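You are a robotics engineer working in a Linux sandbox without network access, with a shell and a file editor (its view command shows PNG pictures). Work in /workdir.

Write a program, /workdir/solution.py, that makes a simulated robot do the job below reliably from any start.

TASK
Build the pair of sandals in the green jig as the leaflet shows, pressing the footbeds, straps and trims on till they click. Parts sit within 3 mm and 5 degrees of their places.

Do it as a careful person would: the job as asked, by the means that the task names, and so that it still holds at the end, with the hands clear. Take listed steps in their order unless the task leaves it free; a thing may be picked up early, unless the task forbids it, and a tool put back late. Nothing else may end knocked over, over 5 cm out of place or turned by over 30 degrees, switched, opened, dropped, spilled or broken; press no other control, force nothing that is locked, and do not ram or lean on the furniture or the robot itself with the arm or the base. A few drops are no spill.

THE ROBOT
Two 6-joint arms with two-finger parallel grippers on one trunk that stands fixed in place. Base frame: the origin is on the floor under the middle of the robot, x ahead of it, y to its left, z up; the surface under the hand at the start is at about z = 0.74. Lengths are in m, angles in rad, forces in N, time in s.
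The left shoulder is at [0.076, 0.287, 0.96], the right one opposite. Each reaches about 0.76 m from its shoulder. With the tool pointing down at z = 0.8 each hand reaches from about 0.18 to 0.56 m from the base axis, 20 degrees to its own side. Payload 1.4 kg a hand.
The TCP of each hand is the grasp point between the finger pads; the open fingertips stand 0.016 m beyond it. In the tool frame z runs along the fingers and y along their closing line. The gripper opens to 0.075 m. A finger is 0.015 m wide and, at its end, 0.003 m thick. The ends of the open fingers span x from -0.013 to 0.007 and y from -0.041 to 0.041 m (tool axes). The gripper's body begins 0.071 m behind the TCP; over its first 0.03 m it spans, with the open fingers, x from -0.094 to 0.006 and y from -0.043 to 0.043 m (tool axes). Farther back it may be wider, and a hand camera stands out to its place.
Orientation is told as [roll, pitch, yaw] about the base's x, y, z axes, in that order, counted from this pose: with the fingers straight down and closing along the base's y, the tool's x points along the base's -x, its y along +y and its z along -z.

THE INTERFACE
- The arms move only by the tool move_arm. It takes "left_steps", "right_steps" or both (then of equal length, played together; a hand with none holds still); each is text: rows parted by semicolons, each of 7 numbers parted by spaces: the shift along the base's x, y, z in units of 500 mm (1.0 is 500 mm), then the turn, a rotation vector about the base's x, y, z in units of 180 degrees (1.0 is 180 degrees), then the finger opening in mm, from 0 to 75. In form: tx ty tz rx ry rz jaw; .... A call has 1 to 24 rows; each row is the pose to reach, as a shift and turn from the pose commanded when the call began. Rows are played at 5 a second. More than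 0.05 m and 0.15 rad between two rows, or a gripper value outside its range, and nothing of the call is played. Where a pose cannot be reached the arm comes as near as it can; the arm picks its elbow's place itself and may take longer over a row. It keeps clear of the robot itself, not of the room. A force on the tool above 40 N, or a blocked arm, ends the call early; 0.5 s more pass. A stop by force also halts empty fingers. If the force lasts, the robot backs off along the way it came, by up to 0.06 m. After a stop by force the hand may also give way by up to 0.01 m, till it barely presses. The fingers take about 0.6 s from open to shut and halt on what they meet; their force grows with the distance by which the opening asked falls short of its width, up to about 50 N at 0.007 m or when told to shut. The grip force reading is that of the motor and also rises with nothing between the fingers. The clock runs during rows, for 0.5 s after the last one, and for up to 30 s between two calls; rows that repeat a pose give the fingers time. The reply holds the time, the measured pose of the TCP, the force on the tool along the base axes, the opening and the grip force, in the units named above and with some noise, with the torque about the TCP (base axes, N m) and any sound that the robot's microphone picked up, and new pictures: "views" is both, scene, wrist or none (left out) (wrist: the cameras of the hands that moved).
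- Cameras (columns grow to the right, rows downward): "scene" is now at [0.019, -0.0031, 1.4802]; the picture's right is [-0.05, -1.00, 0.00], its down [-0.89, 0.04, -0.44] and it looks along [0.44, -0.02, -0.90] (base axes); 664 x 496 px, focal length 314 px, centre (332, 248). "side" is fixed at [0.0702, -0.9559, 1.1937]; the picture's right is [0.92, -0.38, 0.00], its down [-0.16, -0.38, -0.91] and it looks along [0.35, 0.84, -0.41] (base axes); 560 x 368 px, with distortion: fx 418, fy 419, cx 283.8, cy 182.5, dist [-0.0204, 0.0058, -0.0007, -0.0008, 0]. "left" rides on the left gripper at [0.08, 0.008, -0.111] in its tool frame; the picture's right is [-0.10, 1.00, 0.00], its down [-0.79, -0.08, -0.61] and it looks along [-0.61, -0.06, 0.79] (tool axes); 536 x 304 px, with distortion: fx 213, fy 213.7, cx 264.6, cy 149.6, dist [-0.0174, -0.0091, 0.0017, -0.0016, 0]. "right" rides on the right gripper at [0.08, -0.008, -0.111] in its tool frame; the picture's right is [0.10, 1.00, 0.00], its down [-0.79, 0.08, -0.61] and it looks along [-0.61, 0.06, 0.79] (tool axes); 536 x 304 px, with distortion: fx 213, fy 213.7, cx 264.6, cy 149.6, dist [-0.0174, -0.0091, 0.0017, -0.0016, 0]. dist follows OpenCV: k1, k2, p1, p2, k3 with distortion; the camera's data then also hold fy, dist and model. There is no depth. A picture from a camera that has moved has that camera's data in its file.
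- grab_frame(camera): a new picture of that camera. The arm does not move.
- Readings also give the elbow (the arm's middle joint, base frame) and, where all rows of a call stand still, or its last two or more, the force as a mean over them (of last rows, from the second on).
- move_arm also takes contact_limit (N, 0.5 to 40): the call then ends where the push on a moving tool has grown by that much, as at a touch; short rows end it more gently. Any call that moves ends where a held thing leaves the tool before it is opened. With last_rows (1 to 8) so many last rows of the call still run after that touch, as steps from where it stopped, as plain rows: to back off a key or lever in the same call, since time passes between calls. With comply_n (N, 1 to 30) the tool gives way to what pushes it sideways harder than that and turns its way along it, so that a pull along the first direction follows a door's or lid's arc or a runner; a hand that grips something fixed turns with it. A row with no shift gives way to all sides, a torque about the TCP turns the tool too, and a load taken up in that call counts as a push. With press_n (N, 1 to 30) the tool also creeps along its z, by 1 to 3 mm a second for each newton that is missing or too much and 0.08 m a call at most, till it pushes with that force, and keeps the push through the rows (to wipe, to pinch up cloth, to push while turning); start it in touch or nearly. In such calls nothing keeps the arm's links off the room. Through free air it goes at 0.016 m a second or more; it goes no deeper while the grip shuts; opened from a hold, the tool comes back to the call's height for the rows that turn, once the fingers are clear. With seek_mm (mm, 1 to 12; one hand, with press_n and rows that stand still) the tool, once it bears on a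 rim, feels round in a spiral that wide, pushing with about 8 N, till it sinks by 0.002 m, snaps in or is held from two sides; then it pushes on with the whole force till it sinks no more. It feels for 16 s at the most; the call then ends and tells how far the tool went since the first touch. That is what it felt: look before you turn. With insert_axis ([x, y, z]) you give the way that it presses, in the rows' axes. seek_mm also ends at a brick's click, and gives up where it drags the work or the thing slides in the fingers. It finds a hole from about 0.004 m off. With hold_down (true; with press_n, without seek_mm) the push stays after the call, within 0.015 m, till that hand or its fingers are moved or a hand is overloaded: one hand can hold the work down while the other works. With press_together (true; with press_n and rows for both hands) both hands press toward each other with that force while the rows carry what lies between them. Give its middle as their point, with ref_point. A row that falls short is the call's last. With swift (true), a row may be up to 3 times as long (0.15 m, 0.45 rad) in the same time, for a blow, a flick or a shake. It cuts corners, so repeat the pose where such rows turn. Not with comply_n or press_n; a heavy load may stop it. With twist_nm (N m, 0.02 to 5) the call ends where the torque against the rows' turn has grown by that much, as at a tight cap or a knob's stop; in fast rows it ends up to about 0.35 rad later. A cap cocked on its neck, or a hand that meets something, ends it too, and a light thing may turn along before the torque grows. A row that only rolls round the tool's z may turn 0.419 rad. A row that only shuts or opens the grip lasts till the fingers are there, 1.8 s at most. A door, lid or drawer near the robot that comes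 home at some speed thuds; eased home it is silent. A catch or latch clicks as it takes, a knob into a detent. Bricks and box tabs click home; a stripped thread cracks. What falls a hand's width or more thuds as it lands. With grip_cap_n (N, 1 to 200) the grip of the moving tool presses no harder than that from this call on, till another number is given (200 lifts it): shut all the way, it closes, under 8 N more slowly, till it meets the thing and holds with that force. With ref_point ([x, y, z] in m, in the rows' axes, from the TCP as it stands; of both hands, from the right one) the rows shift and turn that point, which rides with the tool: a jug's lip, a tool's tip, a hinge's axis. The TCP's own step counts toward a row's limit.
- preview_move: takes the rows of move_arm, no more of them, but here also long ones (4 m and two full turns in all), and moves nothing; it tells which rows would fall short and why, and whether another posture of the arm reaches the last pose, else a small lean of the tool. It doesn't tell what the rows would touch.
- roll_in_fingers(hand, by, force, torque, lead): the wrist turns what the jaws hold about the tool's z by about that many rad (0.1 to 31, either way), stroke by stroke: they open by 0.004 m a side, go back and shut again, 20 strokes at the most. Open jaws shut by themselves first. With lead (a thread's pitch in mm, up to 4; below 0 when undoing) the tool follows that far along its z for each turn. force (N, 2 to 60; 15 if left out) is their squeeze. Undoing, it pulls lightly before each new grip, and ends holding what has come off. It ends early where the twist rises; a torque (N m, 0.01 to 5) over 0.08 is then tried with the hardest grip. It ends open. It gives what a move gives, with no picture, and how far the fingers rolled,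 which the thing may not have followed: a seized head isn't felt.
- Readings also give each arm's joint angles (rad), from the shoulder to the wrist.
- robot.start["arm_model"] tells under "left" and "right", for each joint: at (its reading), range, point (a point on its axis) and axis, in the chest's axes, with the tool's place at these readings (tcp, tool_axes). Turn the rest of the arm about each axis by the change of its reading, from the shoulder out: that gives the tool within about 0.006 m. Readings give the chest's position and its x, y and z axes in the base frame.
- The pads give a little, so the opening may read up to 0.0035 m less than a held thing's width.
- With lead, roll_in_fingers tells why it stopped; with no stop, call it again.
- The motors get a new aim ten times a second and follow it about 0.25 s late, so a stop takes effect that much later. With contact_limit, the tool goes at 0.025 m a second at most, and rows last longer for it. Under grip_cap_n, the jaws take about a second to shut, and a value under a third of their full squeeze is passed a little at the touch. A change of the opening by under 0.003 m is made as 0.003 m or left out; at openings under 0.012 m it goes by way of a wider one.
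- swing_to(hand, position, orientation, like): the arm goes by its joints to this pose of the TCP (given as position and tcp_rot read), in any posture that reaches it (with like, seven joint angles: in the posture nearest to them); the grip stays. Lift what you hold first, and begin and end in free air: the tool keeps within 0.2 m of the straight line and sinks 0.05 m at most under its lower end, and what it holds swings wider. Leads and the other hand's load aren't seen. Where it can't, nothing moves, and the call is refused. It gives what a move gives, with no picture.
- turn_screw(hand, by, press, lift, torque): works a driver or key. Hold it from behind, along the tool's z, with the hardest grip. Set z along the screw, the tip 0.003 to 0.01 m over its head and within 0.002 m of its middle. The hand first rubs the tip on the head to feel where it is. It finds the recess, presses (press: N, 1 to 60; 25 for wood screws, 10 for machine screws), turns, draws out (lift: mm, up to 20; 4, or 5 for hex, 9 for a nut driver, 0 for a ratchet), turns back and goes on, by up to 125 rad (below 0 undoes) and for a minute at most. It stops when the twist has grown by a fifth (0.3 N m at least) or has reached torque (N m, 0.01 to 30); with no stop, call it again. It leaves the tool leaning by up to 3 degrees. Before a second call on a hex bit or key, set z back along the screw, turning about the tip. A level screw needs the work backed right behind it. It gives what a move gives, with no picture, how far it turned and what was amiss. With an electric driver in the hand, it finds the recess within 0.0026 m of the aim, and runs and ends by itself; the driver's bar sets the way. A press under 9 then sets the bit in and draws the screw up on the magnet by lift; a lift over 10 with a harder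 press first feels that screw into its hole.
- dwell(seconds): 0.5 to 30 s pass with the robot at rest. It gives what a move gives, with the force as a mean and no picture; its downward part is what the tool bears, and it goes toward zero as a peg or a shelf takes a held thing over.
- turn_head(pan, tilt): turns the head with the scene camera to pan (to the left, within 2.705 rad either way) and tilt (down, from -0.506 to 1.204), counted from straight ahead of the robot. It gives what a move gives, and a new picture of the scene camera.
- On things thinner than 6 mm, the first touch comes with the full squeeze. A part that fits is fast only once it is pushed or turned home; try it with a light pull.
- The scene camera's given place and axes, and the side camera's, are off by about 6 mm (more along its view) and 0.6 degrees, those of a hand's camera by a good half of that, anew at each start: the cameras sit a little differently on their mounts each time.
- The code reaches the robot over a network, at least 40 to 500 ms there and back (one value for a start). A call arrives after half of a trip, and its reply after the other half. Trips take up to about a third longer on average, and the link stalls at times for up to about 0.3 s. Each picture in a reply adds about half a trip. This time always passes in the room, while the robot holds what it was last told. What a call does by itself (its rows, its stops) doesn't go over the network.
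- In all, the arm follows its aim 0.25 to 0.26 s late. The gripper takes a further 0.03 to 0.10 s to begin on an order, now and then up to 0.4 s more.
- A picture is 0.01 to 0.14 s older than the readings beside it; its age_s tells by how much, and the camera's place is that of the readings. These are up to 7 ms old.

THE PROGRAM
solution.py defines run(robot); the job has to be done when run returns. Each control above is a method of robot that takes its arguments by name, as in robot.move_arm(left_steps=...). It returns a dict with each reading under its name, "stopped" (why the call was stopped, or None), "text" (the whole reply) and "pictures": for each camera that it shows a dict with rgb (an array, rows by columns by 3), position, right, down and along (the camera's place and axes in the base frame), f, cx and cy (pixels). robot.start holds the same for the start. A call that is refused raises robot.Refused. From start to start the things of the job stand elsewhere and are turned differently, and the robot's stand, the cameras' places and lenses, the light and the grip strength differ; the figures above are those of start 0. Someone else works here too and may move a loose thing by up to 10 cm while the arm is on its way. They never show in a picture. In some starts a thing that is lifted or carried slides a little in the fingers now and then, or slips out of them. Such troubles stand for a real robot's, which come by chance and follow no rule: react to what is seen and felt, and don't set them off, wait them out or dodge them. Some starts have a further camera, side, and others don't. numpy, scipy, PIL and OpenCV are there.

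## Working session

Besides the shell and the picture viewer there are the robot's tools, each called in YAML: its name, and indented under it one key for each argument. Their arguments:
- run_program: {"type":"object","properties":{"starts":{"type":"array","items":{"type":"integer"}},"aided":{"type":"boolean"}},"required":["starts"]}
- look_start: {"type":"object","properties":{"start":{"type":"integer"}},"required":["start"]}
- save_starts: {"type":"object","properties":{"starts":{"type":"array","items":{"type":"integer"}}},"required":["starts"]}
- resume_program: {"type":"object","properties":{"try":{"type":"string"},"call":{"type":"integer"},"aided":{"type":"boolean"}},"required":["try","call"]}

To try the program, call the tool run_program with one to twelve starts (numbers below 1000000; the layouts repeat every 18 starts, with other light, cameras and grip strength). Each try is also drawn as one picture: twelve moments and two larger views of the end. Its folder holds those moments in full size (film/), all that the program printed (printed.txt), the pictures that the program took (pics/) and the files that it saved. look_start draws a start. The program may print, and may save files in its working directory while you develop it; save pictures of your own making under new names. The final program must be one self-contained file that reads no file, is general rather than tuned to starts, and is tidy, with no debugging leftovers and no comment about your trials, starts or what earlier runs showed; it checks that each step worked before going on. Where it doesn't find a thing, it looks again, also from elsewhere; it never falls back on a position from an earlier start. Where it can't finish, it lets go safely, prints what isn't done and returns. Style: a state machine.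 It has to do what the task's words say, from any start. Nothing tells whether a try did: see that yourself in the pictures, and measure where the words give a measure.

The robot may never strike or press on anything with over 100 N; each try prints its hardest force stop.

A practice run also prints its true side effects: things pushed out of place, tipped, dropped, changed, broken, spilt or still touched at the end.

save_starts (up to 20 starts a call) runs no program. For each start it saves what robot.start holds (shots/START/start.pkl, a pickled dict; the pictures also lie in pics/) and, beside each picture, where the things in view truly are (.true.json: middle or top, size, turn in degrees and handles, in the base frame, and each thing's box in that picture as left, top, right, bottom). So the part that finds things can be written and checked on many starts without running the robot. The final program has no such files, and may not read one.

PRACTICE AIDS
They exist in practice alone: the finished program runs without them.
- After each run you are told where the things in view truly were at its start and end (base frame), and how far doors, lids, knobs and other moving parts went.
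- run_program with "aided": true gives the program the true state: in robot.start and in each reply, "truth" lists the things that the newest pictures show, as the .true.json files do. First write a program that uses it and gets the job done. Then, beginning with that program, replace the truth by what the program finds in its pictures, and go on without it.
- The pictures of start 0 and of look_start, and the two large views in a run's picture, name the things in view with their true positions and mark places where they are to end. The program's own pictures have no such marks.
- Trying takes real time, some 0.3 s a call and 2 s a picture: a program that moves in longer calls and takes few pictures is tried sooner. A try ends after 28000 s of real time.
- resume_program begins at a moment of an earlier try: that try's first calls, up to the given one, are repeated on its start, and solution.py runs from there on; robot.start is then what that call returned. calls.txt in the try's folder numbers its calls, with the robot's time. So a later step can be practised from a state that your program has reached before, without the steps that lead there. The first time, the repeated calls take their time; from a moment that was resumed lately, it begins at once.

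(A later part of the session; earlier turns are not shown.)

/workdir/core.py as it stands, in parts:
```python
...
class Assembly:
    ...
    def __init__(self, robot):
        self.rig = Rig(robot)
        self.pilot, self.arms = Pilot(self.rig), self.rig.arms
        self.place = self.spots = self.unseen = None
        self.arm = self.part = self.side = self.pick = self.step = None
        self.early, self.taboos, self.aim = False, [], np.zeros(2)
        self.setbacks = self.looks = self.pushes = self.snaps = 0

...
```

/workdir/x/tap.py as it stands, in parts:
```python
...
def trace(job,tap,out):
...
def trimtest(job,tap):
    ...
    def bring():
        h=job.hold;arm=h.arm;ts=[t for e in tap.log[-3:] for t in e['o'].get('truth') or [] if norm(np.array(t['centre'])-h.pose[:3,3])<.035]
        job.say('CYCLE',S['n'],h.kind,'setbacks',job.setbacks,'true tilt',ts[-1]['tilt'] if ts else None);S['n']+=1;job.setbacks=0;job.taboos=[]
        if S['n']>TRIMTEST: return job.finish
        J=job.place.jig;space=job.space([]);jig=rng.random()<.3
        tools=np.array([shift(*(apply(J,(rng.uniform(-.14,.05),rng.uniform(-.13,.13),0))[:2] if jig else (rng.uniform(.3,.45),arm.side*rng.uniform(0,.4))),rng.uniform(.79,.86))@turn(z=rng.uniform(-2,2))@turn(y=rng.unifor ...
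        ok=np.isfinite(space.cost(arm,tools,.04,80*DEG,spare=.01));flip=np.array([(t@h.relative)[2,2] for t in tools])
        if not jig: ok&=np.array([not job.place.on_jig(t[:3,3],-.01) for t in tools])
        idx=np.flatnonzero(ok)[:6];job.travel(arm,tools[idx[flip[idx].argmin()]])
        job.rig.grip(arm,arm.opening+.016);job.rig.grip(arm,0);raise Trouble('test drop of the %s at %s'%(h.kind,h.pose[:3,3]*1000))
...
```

run_program:
  starts: [156,157,158,159,160,161]
  aided: true

```text
start 156: the program ran to its end; ended at 1590 s after 300 calls; force stops 0; side effects: none; picture: runs/038_start156/film.png
truly, at the start (base frame, m): left outsole middle [0.37, 0.137, 0.757], turned -89.0 degrees; left cork platform middle [0.417, -0.353, 0.75], turned 97.0 degrees; right outsole middle [0.403, -0.229, 0.757], turned -88.0 degrees; right cork platform middle [0.453, 0.288, 0.75], turned 99.0 degrees; left footbed middle [0.419, 0.495, 0.745], turned 20.0 degrees; toe strap middle [0.267, 0.251, 0.752], turned 130.0 degrees; leather flower middle [0.179, 0.279, 0.745], turned 157.0 degrees; instep strap middle [0.198, 0.161, 0.753], turned 175.0 degrees; dress buckle middle [0.193, -0.149, 0.744], turned -30.0 degrees; ankle strap middle [0.232, 0.439, 0.751], turned 74.0 degrees; dome stud middle [0.245, 0.354, 0.746], turned -133.0 degrees; right footbed middle [0.357, -0.517, 0.745], turned 108.0 degrees; toe strap middle [0.213, -0.27, 0.752], turned 22.0 degrees; leather flower middle [0.208, -0.343, 0.745], turned -177.0 degrees; instep strap middle [0.182, -0.447, 0.753], turned 91.0 degrees; dress buckle middle [0.18, 0.012, 0.744], turned 141.0 degrees
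truly, at the end (base frame, m): left outsole middle [0.37, 0.137, 0.757], turned -89.0 degrees; left cork platform middle [0.417, -0.353, 0.75], turned 97.0 degrees; right outsole middle [0.403, -0.229, 0.757], turned -88.0 degrees; right cork platform middle [0.453, 0.288, 0.75], turned 99.0 degrees; left footbed middle [0.419, 0.495, 0.745], turned 20.0 degrees; toe strap middle [0.267, 0.251, 0.752], turned 130.0 degrees; leather flower middle [0.142, -0.117, 0.051], turned -65.0 degrees; instep strap middle [0.198, 0.161, 0.753], turned 175.0 degrees; dress buckle middle [0.193, -0.149, 0.744], turned -30.0 degrees; ankle strap middle [0.232, 0.439, 0.751], turned 74.0 degrees; dome stud middle [0.245, 0.354, 0.746], turned -133.0 degrees; right footbed middle [0.357, -0.517, 0.745], turned 108.0 degrees; toe strap middle [0.213, -0.27, 0.752], turned 22.0 degrees; leather flower middle [0.202, 0.065, 0.745], turned 74.0 degrees; instep strap middle [0.182, -0.447, 0.753], turned 91.0 degrees; dress buckle middle [0.179, 0.011, 0.744], turned 142.0 degrees
Setback: test drop of the flower at [ 354.8 -314.9  808.9]
Setback: the flower is not held as it should be
Setback: there is no way to go on with the flower
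Setback: there is no way to go on with the flower
Setback: the flower is not where it was seen
Setback: test drop of the flower at [227.4  34.5 826.8]
Setback: the flower is not held as it should be
Setback: the flower is not where it was seen
Setback: test drop of the flower at [ 234.5 -153.4  832.3]
Setback: the flower is not held as it should be
Setback: no outsole is found within reach
Setback: no outsole is found within reach
Setback: no outsole is found within reach
Setback: no outsole is found within reach
Not built in: left outsole, right outsole, left cork, right cork, left footbed, right footbed, left toe, right toe, left instep, right instep, left ankle, right ankle, left flower, right flower, left buckle, right buckle, left dome, right dome

start 157: the program ran to its end; ended at 1533 s after 431 calls; force stops 0; side effects: none; picture: runs/038_start157/film.png
truly, at the start (base frame, m): left outsole middle [0.518, 0.225, 0.757], turned -90.0 degrees; left cork platform middle [0.519, -0.311, 0.75], turned -90.0 degrees; right outsole middle [0.518, -0.185, 0.757], turned -90.0 degrees; right cork platform middle [0.544, 0.348, 0.75], turned -88.0 degrees; left footbed middle [0.549, 0.488, 0.745], turned -86.0 degrees; toe strap middle [0.337, 0.361, 0.761], turned -121.0 degrees; leather flower middle [0.303, 0.143, 0.745], turned 83.0 degrees; instep strap middle [0.345, 0.268, 0.753], turned -8.0 degrees; dress buckle middle [0.313, 0.059, 0.744], turned -119.0 degrees; ankle strap middle [0.362, 0.474, 0.751], turned 34.0 degrees; dome stud middle [0.527, 0.153, 0.746], turned 87.0 degrees; right footbed middle [0.518, -0.415, 0.745], turned -90.0 degrees; toe strap middle [0.336, -0.253, 0.752], turned 22.0 degrees; leather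 flower middle [0.325, -0.347, 0.745], turned -57.0 degrees; instep strap middle [0.339, -0.44, 0.753], turned 4.0 degrees; dress buckle middle [0.313, -0.125, 0.744], turned -115.0 degrees
truly, at the end (base frame, m): left outsole middle [0.518, 0.225, 0.757], turned -90.0 degrees; left cork platform middle [0.519, -0.311, 0.75], turned -90.0 degrees; right outsole middle [0.518, -0.185, 0.757], turned -90.0 degrees; right cork platform middle [0.544, 0.348, 0.75], turned -88.0 degrees; left footbed middle [0.549, 0.488, 0.745], turned -86.0 degrees; toe strap middle [0.337, 0.361, 0.761], turned -121.0 degrees; leather flower middle [0.303, 0.143, 0.745], turned 83.0 degrees; instep strap middle [0.345, 0.268, 0.753], turned -8.0 degrees; dress buckle middle [0.316, 0.203, 0.744], turned -22.0 degrees; ankle strap middle [0.362, 0.474, 0.751], turned 34.0 degrees; dome stud middle [0.322, -0.065, 0.746], turned 45.0 degrees; right footbed middle [0.518, -0.415, 0.745], turned -90.0 degrees; toe strap middle [0.336, -0.253, 0.752], turned 22.0 degrees; leather flower middle [0.325, -0.347, 0.745], turned -57.0 degrees; instep strap middle [0.338, -0.44, 0.753], turned 6.0 degrees; dress buckle middle [0.313, -0.125, 0.744], turned -115.0 degrees
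Setback: test drop of the buckle at [341.9 161.1 838.6]
Setback: the buckle is not held as it should be
Setback: test drop of the buckle at [350.8  41.5 785.5]
Setback: the buckle is not held as it should be
Setback: test drop of the buckle at [426.9 202.2 801.2]
Setback: the buckle is not held as it should be
Setback: test drop of the dome at [537.  -51.3 811.6]
Setback: the dome is not held as it should be
Setback: there is no way to go on with the dome
Setback: there is no way to go on with the dome
Setback: test drop of the dome at [378.8  28.1 822.4]
Setback: the dome is not held as it should be
Setback: there is no way to go on with the dome
Setback: there is no way to go on with the dome
Setback: there is no way to go on with the dome
Setback: there is no way to go on with the dome
Setback: test drop of the dome at [ 403.9 -345.5  782.8]
Setback: the dome is not held as it should be
Setback: there is no way to go on with the dome
Not built in: left outsole, right outsole, left cork, right cork, left footbed, right footbed, left toe, right toe, left instep, right instep, left ankle, right ankle, left flower, right flower, left buckle, right buckle, left dome, right dome

start 158: the program ran to its end; ended at 766 s after 286 calls; force stops 0; side effects: none; picture: runs/038_start158/film.png
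truly, at the start (base frame, m): left outsole middle [0.445, 0.11, 0.757], turned -95.0 degrees; left cork platform middle [0.483, -0.406, 0.75], turned -87.0 degrees; right outsole middle [0.444, -0.283, 0.757], turned -96.0 degrees; right cork platform middle [0.605, 0.259, 0.75], turned 101.0 degrees; left footbed middle [0.484, 0.485, 0.745], turned -179.0 degrees; toe strap middle [0.225, 0.248, 0.752], turned -128.0 degrees; leather flower middle [0.322, 0.217, 0.745], turned -161.0 degrees; instep strap middle [0.211, 0.101, 0.753], turned -108.0 degrees; dress buckle middle [0.241, -0.122, 0.744], turned -78.0 degrees; ankle strap middle [0.282, 0.373, 0.751], turned -153.0 degrees; dome stud middle [0.284, 0.16, 0.746], turned 45.0 degrees; right footbed middle [0.562, -0.531, 0.745], turned -92.0 degrees; toe strap middle [0.262, -0.23, 0.752], turned -153.0 degrees; leather flower middle [0.197, -0.19, 0.745], turned -43.0 degrees; instep strap middle [0.333, -0.559, 0.753], turned -4.0 degrees; dress buckle middle [0.253, -0.333, 0.744], turned 95.0 degrees
truly, at the end (base frame, m): left outsole middle [0.445, 0.11, 0.757], turned -95.0 degrees; left cork platform middle [0.483, -0.406, 0.75], turned -87.0 degrees; right outsole middle [0.444, -0.283, 0.757], turned -96.0 degrees; right cork platform middle [0.605, 0.259, 0.75], turned 101.0 degrees; left footbed middle [0.484, 0.485, 0.745], turned -179.0 degrees; toe strap middle [0.225, 0.248, 0.752], turned -128.0 degrees; leather flower middle [0.289, 0.116, 0.745], turned -120.0 degrees; instep strap middle [0.211, 0.101, 0.753], turned -108.0 degrees; dress buckle middle [0.325, -0.356, 0.744], turned -118.0 degrees; ankle strap middle [0.282, 0.373, 0.751], turned -153.0 degrees; dome stud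 middle [0.284, 0.16, 0.746], turned 45.0 degrees; right footbed middle [0.562, -0.531, 0.745], turned -92.0 degrees; toe strap middle [0.262, -0.23, 0.752], turned -153.0 degrees; leather flower middle [0.197, -0.19, 0.745], turned -43.0 degrees; instep strap middle [0.333, -0.559, 0.753], turned -4.0 degrees; dress buckle middle [0.253, -0.333, 0.744], turned 95.0 degrees
Setback: test drop of the flower at [376.4 109.7 790.8]
Setback: the flower is not held as it should be
Setback: test drop of the flower at [ 382.9 -354.5  834.8]
Setback: the flower is not held as it should be
Setback: there is no way to go on with the flower
Setback: test drop of the flower at [ 451.  -119.2  834.1]
Setback: the flower is not held as it should be
Setback: there is no way to go on with the flower
Setback: test drop of the buckle at [371.8 197.6 832.1]
Setback: the buckle is not held as it should be
Setback: test drop of the buckle at [435.2  12.4 801.8]
Setback: the buckle is not held as it should be
Setback: test drop of the buckle at [ 334.5 -375.3  794.5]
Setback: the buckle is not held as it should be
Not built in: left outsole, right outsole, left cork, right cork, left footbed, right footbed, left toe, right toe, left instep, right instep, left ankle, right ankle, left flower, right flower, left buckle, right buckle, left dome, right dome

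start 159: the program ran to its end; ended at 1204 s after 352 calls; force stops 0; side effects: sp toe trim left on the floor; picture: runs/038_start159/film.png
truly, at the start (base frame, m): left outsole middle [0.485, 0.216, 0.757], turned -90.0 degrees; left cork platform middle [0.522, -0.335, 0.75], turned -111.0 degrees; right outsole middle [0.494, -0.157, 0.757], turned -85.0 degrees; right cork platform middle [0.474, 0.334, 0.75], turned -85.0 degrees; left footbed middle [0.59, 0.478, 0.745], turned -91.0 degrees; toe strap middle [0.252, 0.238, 0.752], turned -97.0 degrees; leather flower middle [0.321, 0.235, 0.745], turned 60.0 degrees; instep strap middle [0.271, 0.504, 0.753], turned 102.0 degrees; dress buckle middle [0.328, 0.174, 0.744], turned 154.0 degrees; ankle strap middle [0.299, 0.361, 0.751], turned 72.0 degrees; dome stud middle [0.298, -0.057, 0.746], turned 77.0 degrees; right footbed middle [0.509, -0.496, 0.745], turned -90.0 degrees; toe strap middle [0.312, -0.174, 0.752], turned 70.0 degrees; leather flower middle [0.303, -0.267, 0.745], turned 108.0 degrees; instep strap middle [0.306, -0.382, 0.753], turned -144.0 degrees; dress buckle middle [0.25, -0.015, 0.744], turned 109.0 degrees
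truly, at the end (base frame, m): left outsole middle [0.485, 0.216, 0.757], turned -90.0 degrees; left cork platform middle [0.522, -0.335, 0.75], turned -111.0 degrees; right outsole middle [0.494, -0.157, 0.757], turned -85.0 degrees; right cork platform middle [0.474, 0.333, 0.75], turned -85.0 degrees; left footbed middle [0.59, 0.478, 0.745], turned -91.0 degrees; toe strap middle [0.252, 0.238, 0.752], turned -97.0 degrees; leather flower middle [0.737, 1.185, 0.005], turned 55.0 degrees; instep strap middle [0.271, 0.504, 0.753], turned 102.0 degrees; dress buckle middle [0.318, 0.192, 0.744], turned 1.0 degrees; ankle strap middle [0.296, 0.363, 0.751], turned 72.0 degrees; dome stud middle [0.298, -0.057, 0.746], turned 77.0 degrees; right footbed middle [0.509, -0.496, 0.745], turned -90.0 degrees; toe strap middle [0.312, -0.174, 0.752], turned 70.0 degrees; leather flower middle [0.331, 0.447, 0.745], turned 166.0 degrees; instep strap middle [0.306, -0.382, 0.753], turned -144.0 degrees; dress buckle middle [0.25, -0.015, 0.744], turned 109.0 degrees
Setback: test drop of the flower at [353.6 368.8 832.3]
Setback: the flower is not held as it should be
Setback: there is no way to go on with the flower
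Setback: there is no way to go on with the flower
Setback: there is no way to go on with the flower
Setback: test drop of the flower at [311.8 125.8 819. ]
Setback: the flower is not held as it should be
Setback: test drop of the flower at [294.5 179.6 808.6]
Setback: the flower is not held as it should be
Setback: test drop of the buckle at [356.8 378.2 840.4]
Setback: the buckle is not held as it should be
Setback: test drop of the buckle at [306.  308.3 793.4]
Setback: the buckle is not held as it should be
Setback: test drop of the buckle at [391.6 165.  801.3]
Setback: the buckle is not held as it should be
Not built in: left outsole, right outsole, left cork, right cork, left footbed, right footbed, left toe, right toe, left instep, right instep, left ankle, right ankle, left flower, right flower, left buckle, right buckle, left dome, right dome

start 160: the program ran to its end; ended at 1232 s after 280 calls; force stops 0; side effects: sp toe trim left on the floor; picture: runs/038_start160/film.png
truly, at the start (base frame, m): left outsole middle [0.418, 0.175, 0.757], turned -90.0 degrees; left cork platform middle [0.418, -0.35, 0.75], turned -90.0 degrees; right outsole middle [0.442, -0.238, 0.757], turned -94.0 degrees; right cork platform middle [0.432, 0.286, 0.75], turned -92.0 degrees; left footbed middle [0.466, 0.481, 0.745], turned 154.0 degrees; toe strap middle [0.226, 0.262, 0.752], turned -62.0 degrees; leather flower middle [0.249, 0.149, 0.745], turned 157.0 degrees; instep strap middle [0.333, 0.488, 0.753], turned -86.0 degrees; dress buckle middle [0.203, -0.129, 0.744], turned 11.0 degrees; ankle strap middle [0.247, 0.367, 0.751], turned 73.0 degrees; dome stud middle [0.236, 0.09, 0.746], turned 109.0 degrees; right footbed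 middle [0.444, -0.455, 0.745], turned -91.0 degrees; toe strap middle [0.246, -0.214, 0.752], turned 18.0 degrees; leather flower middle [0.289, -0.465, 0.745], turned 176.0 degrees; instep strap middle [0.292, -0.569, 0.753], turned 89.0 degrees; dress buckle middle [0.199, -0.017, 0.744], turned 80.0 degrees
truly, at the end (base frame, m): left outsole middle [0.418, 0.175, 0.757], turned -90.0 degrees; left cork platform middle [0.418, -0.35, 0.75], turned -90.0 degrees; right outsole middle [0.442, -0.238, 0.757], turned -94.0 degrees; right cork platform middle [0.432, 0.286, 0.75], turned -92.0 degrees; left footbed middle [0.466, 0.481, 0.745], turned 154.0 degrees; toe strap middle [0.226, 0.262, 0.752], turned -62.0 degrees; leather flower middle [0.568, 0.322, 0.013], turned 61.0 degrees; instep strap middle [0.334, 0.49, 0.753], turned -87.0 degrees; dress buckle middle [0.622, -0.41, 0.757], turned 108.0 degrees; ankle strap middle [0.246, 0.367, 0.751], turned 72.0 degrees; dome stud middle [0.236, 0.09, 0.746], turned 109.0 degrees; right footbed middle [0.444, -0.455, 0.745], turned -91.0 degrees; toe strap middle [0.246, -0.214, 0.752], turned 18.0 degrees; leather flower middle [0.289, -0.465, 0.745], turned 176.0 degrees; instep strap middle [0.292, -0.569, 0.753], turned 89.0 degrees; dress buckle middle [0.193, -0.014, 0.744], turned 62.0 degrees
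Setback: test drop of the flower at [323.6 355.  818.5]
Setback: the flower is not held as it should be
Setback: there is no way to go on with the flower
Setback: there is no way to go on with the flower
Setback: there is no way to go on with the flower
Setback: the flower is not where it was seen
Setback: the flower is not where it was seen
Setback: the flower is not where it was seen
Setback: the flower is not where it was seen
Setback: the right hand has missed the flower
Setback: the left hand has missed the flower
Setback: there is no way to go on with the flower
Setback: there is no way to go on with the flower
Not built in: left outsole, right outsole, left cork, right cork, left footbed, right footbed, left toe, right toe, left instep, right instep, left ankle, right ankle, left flower, right flower, left buckle, right buckle, left dome, right dome

start 161: the program ran to its end; ended at 1358 s after 441 calls; force stops 0; side effects: none; picture: runs/038_start161/film.png
truly, at the start (base frame, m): left outsole middle [0.446, 0.232, 0.757], turned -84.0 degrees; left cork platform middle [0.451, -0.244, 0.75], turned -90.0 degrees; right outsole middle [0.416, -0.12, 0.757], turned -98.0 degrees; right cork platform middle [0.473, 0.373, 0.75], turned -90.0 degrees; left footbed middle [0.401, 0.56, 0.745], turned -89.0 degrees; toe strap middle [0.231, 0.567, 0.752], turned 172.0 degrees; leather flower middle [0.221, 0.477, 0.745], turned -131.0 degrees; instep strap middle [0.301, 0.376, 0.753], turned -76.0 degrees; dress buckle middle [0.209, 0.142, 0.744], turned 171.0 degrees; ankle strap middle [0.215, 0.217, 0.751], turned 110.0 degrees; dome stud middle [0.23, -0.036, 0.746], turned 0.0 degrees; right footbed middle [0.449, -0.397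, 0.745], turned -97.0 degrees; toe strap middle [0.214, -0.363, 0.752], turned 76.0 degrees; leather flower middle [0.199, -0.255, 0.745], turned -15.0 degrees; instep strap middle [0.245, -0.482, 0.753], turned -2.0 degrees; dress buckle middle [0.214, -0.161, 0.744], turned -152.0 degrees
truly, at the end (base frame, m): left outsole middle [0.446, 0.233, 0.757], turned -84.0 degrees; left cork platform middle [0.451, -0.244, 0.75], turned -90.0 degrees; right outsole middle [0.416, -0.12, 0.757], turned -98.0 degrees; right cork platform middle [0.473, 0.373, 0.75], turned -90.0 degrees; left footbed middle [0.401, 0.56, 0.745], turned -89.0 degrees; toe strap middle [0.231, 0.567, 0.752], turned 172.0 degrees; leather flower middle [0.221, 0.477, 0.745], turned -131.0 degrees; instep strap middle [0.301, 0.376, 0.753], turned -76.0 degrees; dress buckle middle [0.209, 0.142, 0.744], turned 171.0 degrees; ankle strap middle [0.215, 0.217, 0.751], turned 110.0 degrees; dome stud middle [0.224, 0.424, 0.746], turned -126.0 degrees; right footbed middle [0.449, -0.397, 0.745], turned -97.0 degrees; toe strap middle [0.214, -0.363, 0.752], turned 76.0 degrees; leather flower middle [0.199, -0.255, 0.745], turned -15.0 degrees; instep strap middle [0.245, -0.482, 0.753], turned -2.0 degrees; dress buckle middle [0.214, -0.161, 0.744], turned -152.0 degrees
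Setback: test drop of the dome at [362.8 165.8 811.2]
Setback: the dome is not held as it should be
Setback: the dome is not where it was seen
Setback: there is no way to go on with the dome
Setback: there is no way to go on with the dome
Setback: test drop of the dome at [383.7 280.5 841. ]
Setback: the dome is not held as it should be
Setback: there is no way to go on with the dome
Setback: the dome is not where it was seen
Setback: there is no way to go on with the dome
Not built in: left outsole, right outsole, left cork, right cork, left footbed, right footbed, left toe, right toe, left instep, right instep, left ankle, right ankle, left flower, right flower, left buckle, right buckle, left dome, right dome
```

```bash
cd /workdir; for s in 156 157 158 159 160 161; do echo "== $s"; grep "CYCLE" runs/038_start$s/trace.txt | cut -c1-70 | tr '\n' ';' | sed 's/  */ /g; s/CYCLE//g; s/setbacks/sb/g; s/true tilt/t/g'; echo; done; cat x/tr.py
```

```text
== 156
 53 198s  0 flower sb 0 t 0; 118 390s  1 flower sb 5 t 1; 174 602s  2 flower sb 8 t 0;
== 157
 51 172s  0 buckle sb 0 t 0; 69 204s  1 buckle sb 2 t 180; 87 242s  2 buckle sb 2 t 0; 106 282s  3 buckle sb 2 t 0; 124 316s  3 dome sb 0 t 0; 184 534s  4 dome sb 4 t 0; 364 1312s  5 dome sb 8 t 0; 425 1514s  6 dome sb 4 t 0;
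== 158
 62 201s  0 flower sb 0 t 0; 100 289s  1 flower sb 3 t 0; 139 384s  2 flower sb 3 t 0; 179 525s  3 flower sb 3 t 1; 197 555s  3 buckle sb 0 t 0; 221 612s  4 buckle sb 2 t 180; 263 714s  5 buckle sb 3 t 0; 281 749s  6 buckle sb 2 t 0;
== 159
 55 200s  0 flower sb 0 t 1; 129 402s  1 flower sb 5 t 0; 147 446s  2 flower sb 2 t 1; 191 686s  3 flower sb 2 t 0; 209 722s  3 buckle sb 0 t 0; 252 858s  4 buckle sb 2 t 0; 297 1005s  5 buckle sb 2 t 0; 347 1187s  6 buckle sb 2 t 19;
== 160
 62 211s  0 flower sb 0 t 0;
== 161
 82 250s  0 dome sb 0 t 1; 172 544s  1 dome sb 6 t 0;
# tr.py RUN name [from to] : true resting poses of like-named things over a run, where they change
from lay import *
run=sys.argv[1].replace('_','_start');log=pickle.load(open('/workdir/runs/%s/log.pkl'%run,'rb'));seen=[]
a,b=(int(v) for v in sys.argv[3:5]) if len(sys.argv)>3 else (0,99999)
rows={}
for k,e in enumerate(log):
    if not a<=k<=b: continue
    for t in e['o'].get('truth') or []:
        if sys.argv[2] not in t['name']: continue
        v=np.r_[np.array(t['centre'])*1000,t['tilt']]
        for r in seen:
            if abs(r[0]-v).max()<2.5 and k-r[2]<60: r[2]=k;break
        else: seen.append([v,k,k,t])
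for v,k0,k1,t in seen:
    if k1-k0>3 or k1==len(log)-1: print(k0,k1,t['name'],v.round(0),t['yaw'])
```

```bash
cd /workdir/x && python3 tr.py 038_160 flower | grep -v "289. -465"; python3 tr.py 038_160 buckle; grep -v "    fit\|lower\|recover" ../runs/038_start160/trace.txt | sed -n '/CYCLE/,$p' | sed "s/{'col.*}//" | cut -c1-125 | grep -v "search missing  cpu\|take  cpu\|lift  cpu\|inspect  cpu" | head -90
```

```text
0 60 leather flower [249. 149. 745.   0.] 157.0
65 85 leather flower [306. 458. 753.  90.] -1.0
91 105 leather flower [177. 543. 753.  80.] -82.0
112 125 leather flower [176. 549. 753.  90.] -92.0
133 280 leather flower [568. 322.  13.  90.] 61.0
0 212 dress buckle [ 203. -129.  744.    0.] 11.0
0 192 dress buckle [199. -17. 744.   0.] 80.0
194 280 dress buckle [193. -15. 744.   0.] 62.0
213 232 dress buckle [ 202. -136.  745.    0.] 0.0
237 269 dress buckle [ 230. -531.  744.    0.] -150.0
277 280 dress buckle [ 622. -410.  757.   90.] 108.0
```

```bash
cd /workdir && cat > x/tv.sh <<'EOF'
#!/bin/bash
# tv.sh RUN from to : short view of a trace
awk -v a=$2 -v b=$3 '$1>=a && $1<=b' /workdir/runs/${1/_/_start}/trace.txt | grep -v "    fit\|  lower\|recover\|search missing  cpu\|take  cpu\|lift  cpu\|inspect  cpu\|approach  cpu\|bear_down" | sed "s/{'col.*}//; s/ cpu [0-9]*//; s/ rss [0-9]*//; s/ *[0-9]*s / /; s/  */ /g" | cut -c1-130
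EOF
chmod +x x/tv.sh; x/tv.sh 038_160 62 140; echo; cd x; python3 tr.py 038_159 flower | head -12;  ./tv.sh 038_159 140 195
```

```text
 62 inspect fit w=25.6
 62 CYCLE 0 flower setbacks 0 true tilt 0
 68 !! inspect the flower is not held as it should be
 70 rummage flower [337. 449.2 754.3] tilt 91 sc 0.69 sup 0.80 
 70 choose STRAY DRAG w 0 flower side 1 arm 1 at [337. 449.2 754.3] tilt 0
 72 rummage flower [340.2 451.8 752.8] tilt 91 sc 0.58 sup 0.69 
 72 choose STRAY w 28 flower side 1 arm 1 at [335.1 450.2 759.2] tilt 42
 74 rummage flower [338.4 448.5 753.4] tilt 93 sc 0.69 sup 0.79 
 74 choose STRAY w 26 flower side 1 arm 1 at [338.4 448.5 753.4] tilt 45
 76 rummage flower [338.3 446.2 753.5] tilt 92 sc 0.62 sup 0.75 
 92 !! inspect there is no way to go on with the flower
 94 rummage flower None
 94 search missing flower
 96 rummage flower [213.6 537.1 752.7] tilt 87 sc 0.56 sup 0.71 
 96 choose STRAY w 28 flower side 1 arm 1 at [213.6 537.1 752.7] tilt 25
 99 rummage flower None
 99 choose STRAY w 28 flower side 1 arm 1 at [213.4 541. 752.6] tilt 27
 101 rummage flower None
 113 !! inspect there is no way to go on with the flower
 116 rummage flower [212.6 543.7 754.1] tilt 89 sc 0.68 sup 0.82 
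 116 choose STRAY w 26 flower side 1 arm 1 at [212.6 543.7 754.1] tilt 30
 118 rummage flower [212.6 546.8 753. ] tilt 88 sc 0.47 sup 0.64 
 118 choose STRAY w 28 flower side 1 arm 1 at [212.3 547.8 753.8] tilt 24
 121 rummage flower [214.4 546.7 754.1] tilt 88 sc 0.41 sup 0.60 
 133 !! inspect there is no way to go on with the flower
 136 rummage flower None
 136 search missing flower
 138 rummage flower [224.2 389.1 752.7] tilt 91 sc 0.43 sup 0.69 
 138 choose STRAY DRAG w 0 flower side 1 arm 1 at [224.2 389.1 752.7] tilt 10
 140 rummage flower None
 140 rummage flower None
 140 !! approach the flower is not where it was seen

0 53 leather flower [321. 235. 745.   0.] 60.0
0 189 leather flower [ 303. -267.  745.    0.] 108.0
57 72 leather flower [347. 367. 745. 180.] -103.0
77 91 leather flower [360. 551. 745. 180.] 179.0
97 110 leather flower [357. 536. 753.  90.] 25.0
115 127 leather flower [345. 535. 745.   0.] 96.0
131 145 leather flower [354. 200. 745.   0.] 46.0
150 352 leather flower [ 737. 1185.    5.  180.] 55.0
196 352 leather flower [330. 447. 745.   1.] 166.0
 145 take_trim 
 147 inspect fit w=25.7
 147 CYCLE 2 flower setbacks 2 true tilt 1
 152 !! inspect the flower is not held as it should be
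 154 rummage flower None
 154 search missing flower
 156 rummage flower None
 156 search missing flower
 158 rummage flower None
 158 search missing flower
 160 rummage flower None
 160 search missing flower
 162 rummage flower None
 162 search missing flower
 164 rummage flower None
 164 search missing flower
 166 rummage flower None
 166 search missing flower
 168 rummage flower None
 168 search missing flower
 170 rummage flower None
 170 search missing flower
 172 rummage flower None
 172 search missing flower
 174 rummage flower None
 174 search missing flower
 177 rummage flower None
 177 search missing flower
 177 search missing flower
 177 choose w 26 flower side 1 arm 1 at [ 307. -262.9 744.4] tilt 37
 189 take_trim 
 191 inspect fit w=25.5
 191 CYCLE 3 flower setbacks 2 true tilt 0
```

```bash
cd /workdir/x; python3 tr.py 038_161 dome | tail -14;  ./tv.sh 038_161 172 441 | grep -v "search missing\|rest \|inspect rest" | head -70
```

```text
236 248 dome stud [300. 248. 746. 163.] 147.0
258 267 dome stud [624. 431. 746. 163.] -38.0
276 298 dome stud [328. 447. 746. 179.] -3.0
305 315 dome stud [484. 447. 746. 179.] -72.0
321 341 dome stud [307. 300. 746. 178.] 78.0
347 361 dome stud [306. 492. 746. 176.] 68.0
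348 359 dome stud [306. 492. 746. 179.] 68.0
364 380 dome stud [315. 273. 797. 177.] -17.0
367 378 dome stud [312. 274. 747. 178.] -17.0
384 394 dome stud [517. 446. 746. 177.] 58.0
385 393 dome stud [517. 445. 746. 180.] 58.0
403 412 dome stud [454. 462. 746. 180.] -39.0
420 431 dome stud [386. 442. 746. 179.] -110.0
439 441 dome stud [222. 424. 746. 163.] -127.0
 172 inspect fit w=16.0
 172 CYCLE 1 dome setbacks 6 true tilt 0
 177 !! inspect the dome is not held as it should be
 179 rummage dome [448.1 341. 747. ] tilt 155 sc 0.46 sup 0.67 
 179 choose STRAY DRAG w 0 dome side 1 arm 1 at [448.1 341. 747. ] tilt 0
 181 rummage dome None
 184 drag 
 186 rummage dome [449.5 342. 747.1] tilt 154 sc 0.56 sup 0.79 
 186 choose STRAY DRAG w 0 dome side 1 arm 1 at [449.5 342. 747.1] tilt 10
 188 rummage dome [451.5 341.7 747.2] tilt 152 sc 0.69 sup 0.81 
 188 choose STRAY DRAG w 0 dome side 1 arm 1 at [451.5 341.7 747.2] tilt 0
 190 rummage dome None
 193 drag 
 195 rummage dome [449.5 336. 746. ] tilt 0 sc 0.49 sup 0.59 
 195 choose STRAY w 16 dome side 1 arm 1 at [449.5 336. 746. ] tilt 20
 198 rummage dome [450.6 341.3 748.2] tilt 37 sc 0.57 sup 0.77 
 198 choose STRAY w 16 dome side 1 arm 1 at [450.6 341.3 748.2] tilt 18
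 201 rummage dome [447.8 335.5 746.5] tilt 8 sc 0.63 sup 0.75 
 201 choose STRAY w 16 dome side 1 arm 1 at [447.8 335.5 746.5] tilt 4
 203 rummage dome [448.9 333. 746.2] tilt 4 sc 0.47 sup 0.51 
 203 choose STRAY w 16 dome side 1 arm 1 at [448.9 333. 746.2] tilt 9
 205 rummage dome [448.7 333.2 746.5] tilt 8 sc 0.50 sup 0.51 
 205 choose STRAY w 16 dome side 1 arm 1 at [448.7 333.2 746.5] tilt 18
 207 rummage dome [451.1 341.4 748.1] tilt 37 sc 0.54 sup 0.75 
 207 choose STRAY w 16 dome side 1 arm 1 at [451.1 341.4 748.1] tilt 24
 209 rummage dome [450.2 335.4 746.3] tilt 5 sc 0.35 sup 0.55 
 209 choose STRAY w 16 dome side 1 arm 1 at [450.2 335.4 746.3] tilt 5
 211 rummage dome [449.3 335.1 746.4] tilt 6 sc 0.55 sup 0.60 
 211 choose STRAY w 16 dome side 1 arm 1 at [449.4 335.8 746.8] tilt 13
 213 rummage dome [449.5 335.3 746.4] tilt 6 sc 0.75 sup 0.83 
 213 choose STRAY w 16 dome side 1 arm 1 at [449.5 335.3 746.4] tilt 15
 216 rummage dome [449.8 339.6 747.7] tilt 89 sc 0.57 sup 0.70 
 216 choose STRAY w 16 dome side 1 arm 1 at [449.8 339.6 747.7] tilt 43
 218 rummage dome [448.6 340. 746.9] tilt 160 sc 0.46 sup 0.55 
 218 choose STRAY w 16 dome side 1 arm 1 at [448.6 340. 746.9] tilt 25
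 221 rummage dome [449.5 329.5 746.2] tilt 3 sc 0.55 sup 0.61 
 221 choose STRAY w 16 dome side 1 arm 1 at [449.5 329.5 746.2] tilt 7
 223 rummage dome [449.3 332.6 746.1] tilt 2 sc 0.52 sup 0.55 
 237 choose STRAY w 16 dome side 1 arm 1 at [298.7 252.9 746. ] tilt 0
 239 rummage dome [303.1 258.2 747.1] tilt 154 sc 0.39 sup 0.50 
 239 choose STRAY w 16 dome side 1 arm 1 at [303.1 258.2 747.1] tilt 27
 241 rummage dome [299.2 256.4 746.9] tilt 159 sc 0.32 sup 0.51 
 241 choose STRAY w 16 dome side 1 arm 1 at [299.2 256.4 746.9] tilt 27
 243 rummage dome None
 258 !! inspect there is no way to go on with the dome
 260 rummage dome [615.9 456. 746.2] tilt 3 sc 0.49 sup 0.59 
 260 choose STRAY w 16 dome side 1 arm 1 at [615.9 456. 746.2] tilt 29
 262 rummage dome None
 278 choose STRAY w 16 dome side 1 arm 1 at [321.5 466.8 746. ] tilt 0
 280 rummage dome [317.1 454.9 746. ] tilt 1 sc 0.58 sup 0.60 
 280 rummage dome [317.1 454.9 746. ] tilt 1 sc 0.58 sup 0.60 
 280 !! approach the dome is not where it was seen
 280 choose STRAY w 16 dome side 1 arm 1 at [317.1 454.9 746.1] tilt 2
 283 rummage dome [315.5 460.9 746.3] tilt 4 sc 0.70 sup 0.76 
 283 choose STRAY w 16 dome side 1 arm 1 at [315.5 460.9 746.3] tilt 4
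 285 rummage dome [315.2 459.3 747.8] tilt 30 sc 0.51 sup 0.64 
 285 choose STRAY w 16 dome side 1 arm 1 at [315.2 459.3 747.8] tilt 10
 288 rummage dome [317.1 456.9 745.5] tilt 175 sc 0.63 sup 0.79 
 288 choose STRAY w 16 dome side 1 arm 1 at [317.1 456.9 745.5] tilt 40
 290 rummage dome [315.3 465.2 746.1] tilt 2 sc 0.53 sup 0.61 
 290 choose STRAY w 16 dome side 1 arm 1 at [315.3 465.2 746.1] tilt 2
 292 rummage dome None
 306 choose STRAY w 16 dome side 1 arm 1 at [474.6 468.9 746. ] tilt 0
 308 rummage dome [474.1 463.6 746.8] tilt 159 sc 0.42 sup 0.52 
 323 choose STRAY w 16 dome side 1 arm 1 at [304.8 313.6 746. ] tilt 0
 325 rummage dome [306.3 309.8 747.1] tilt 157 sc 0.53 sup 0.67 
 325 choose STRAY w 16 dome side 1 arm 1 at [306.3 309.8 747.1] tilt 23
 327 rummage dome [303.4 309.2 745.1] tilt 178 sc 0.45 sup 0.64 
 327 choose STRAY w 16 dome side 1 arm 1 at [303.4 309.2 745.1] tilt 35
 329 rummage dome [302.6 302.8 746.1] tilt 2 sc 0.66 sup 0.73 
```

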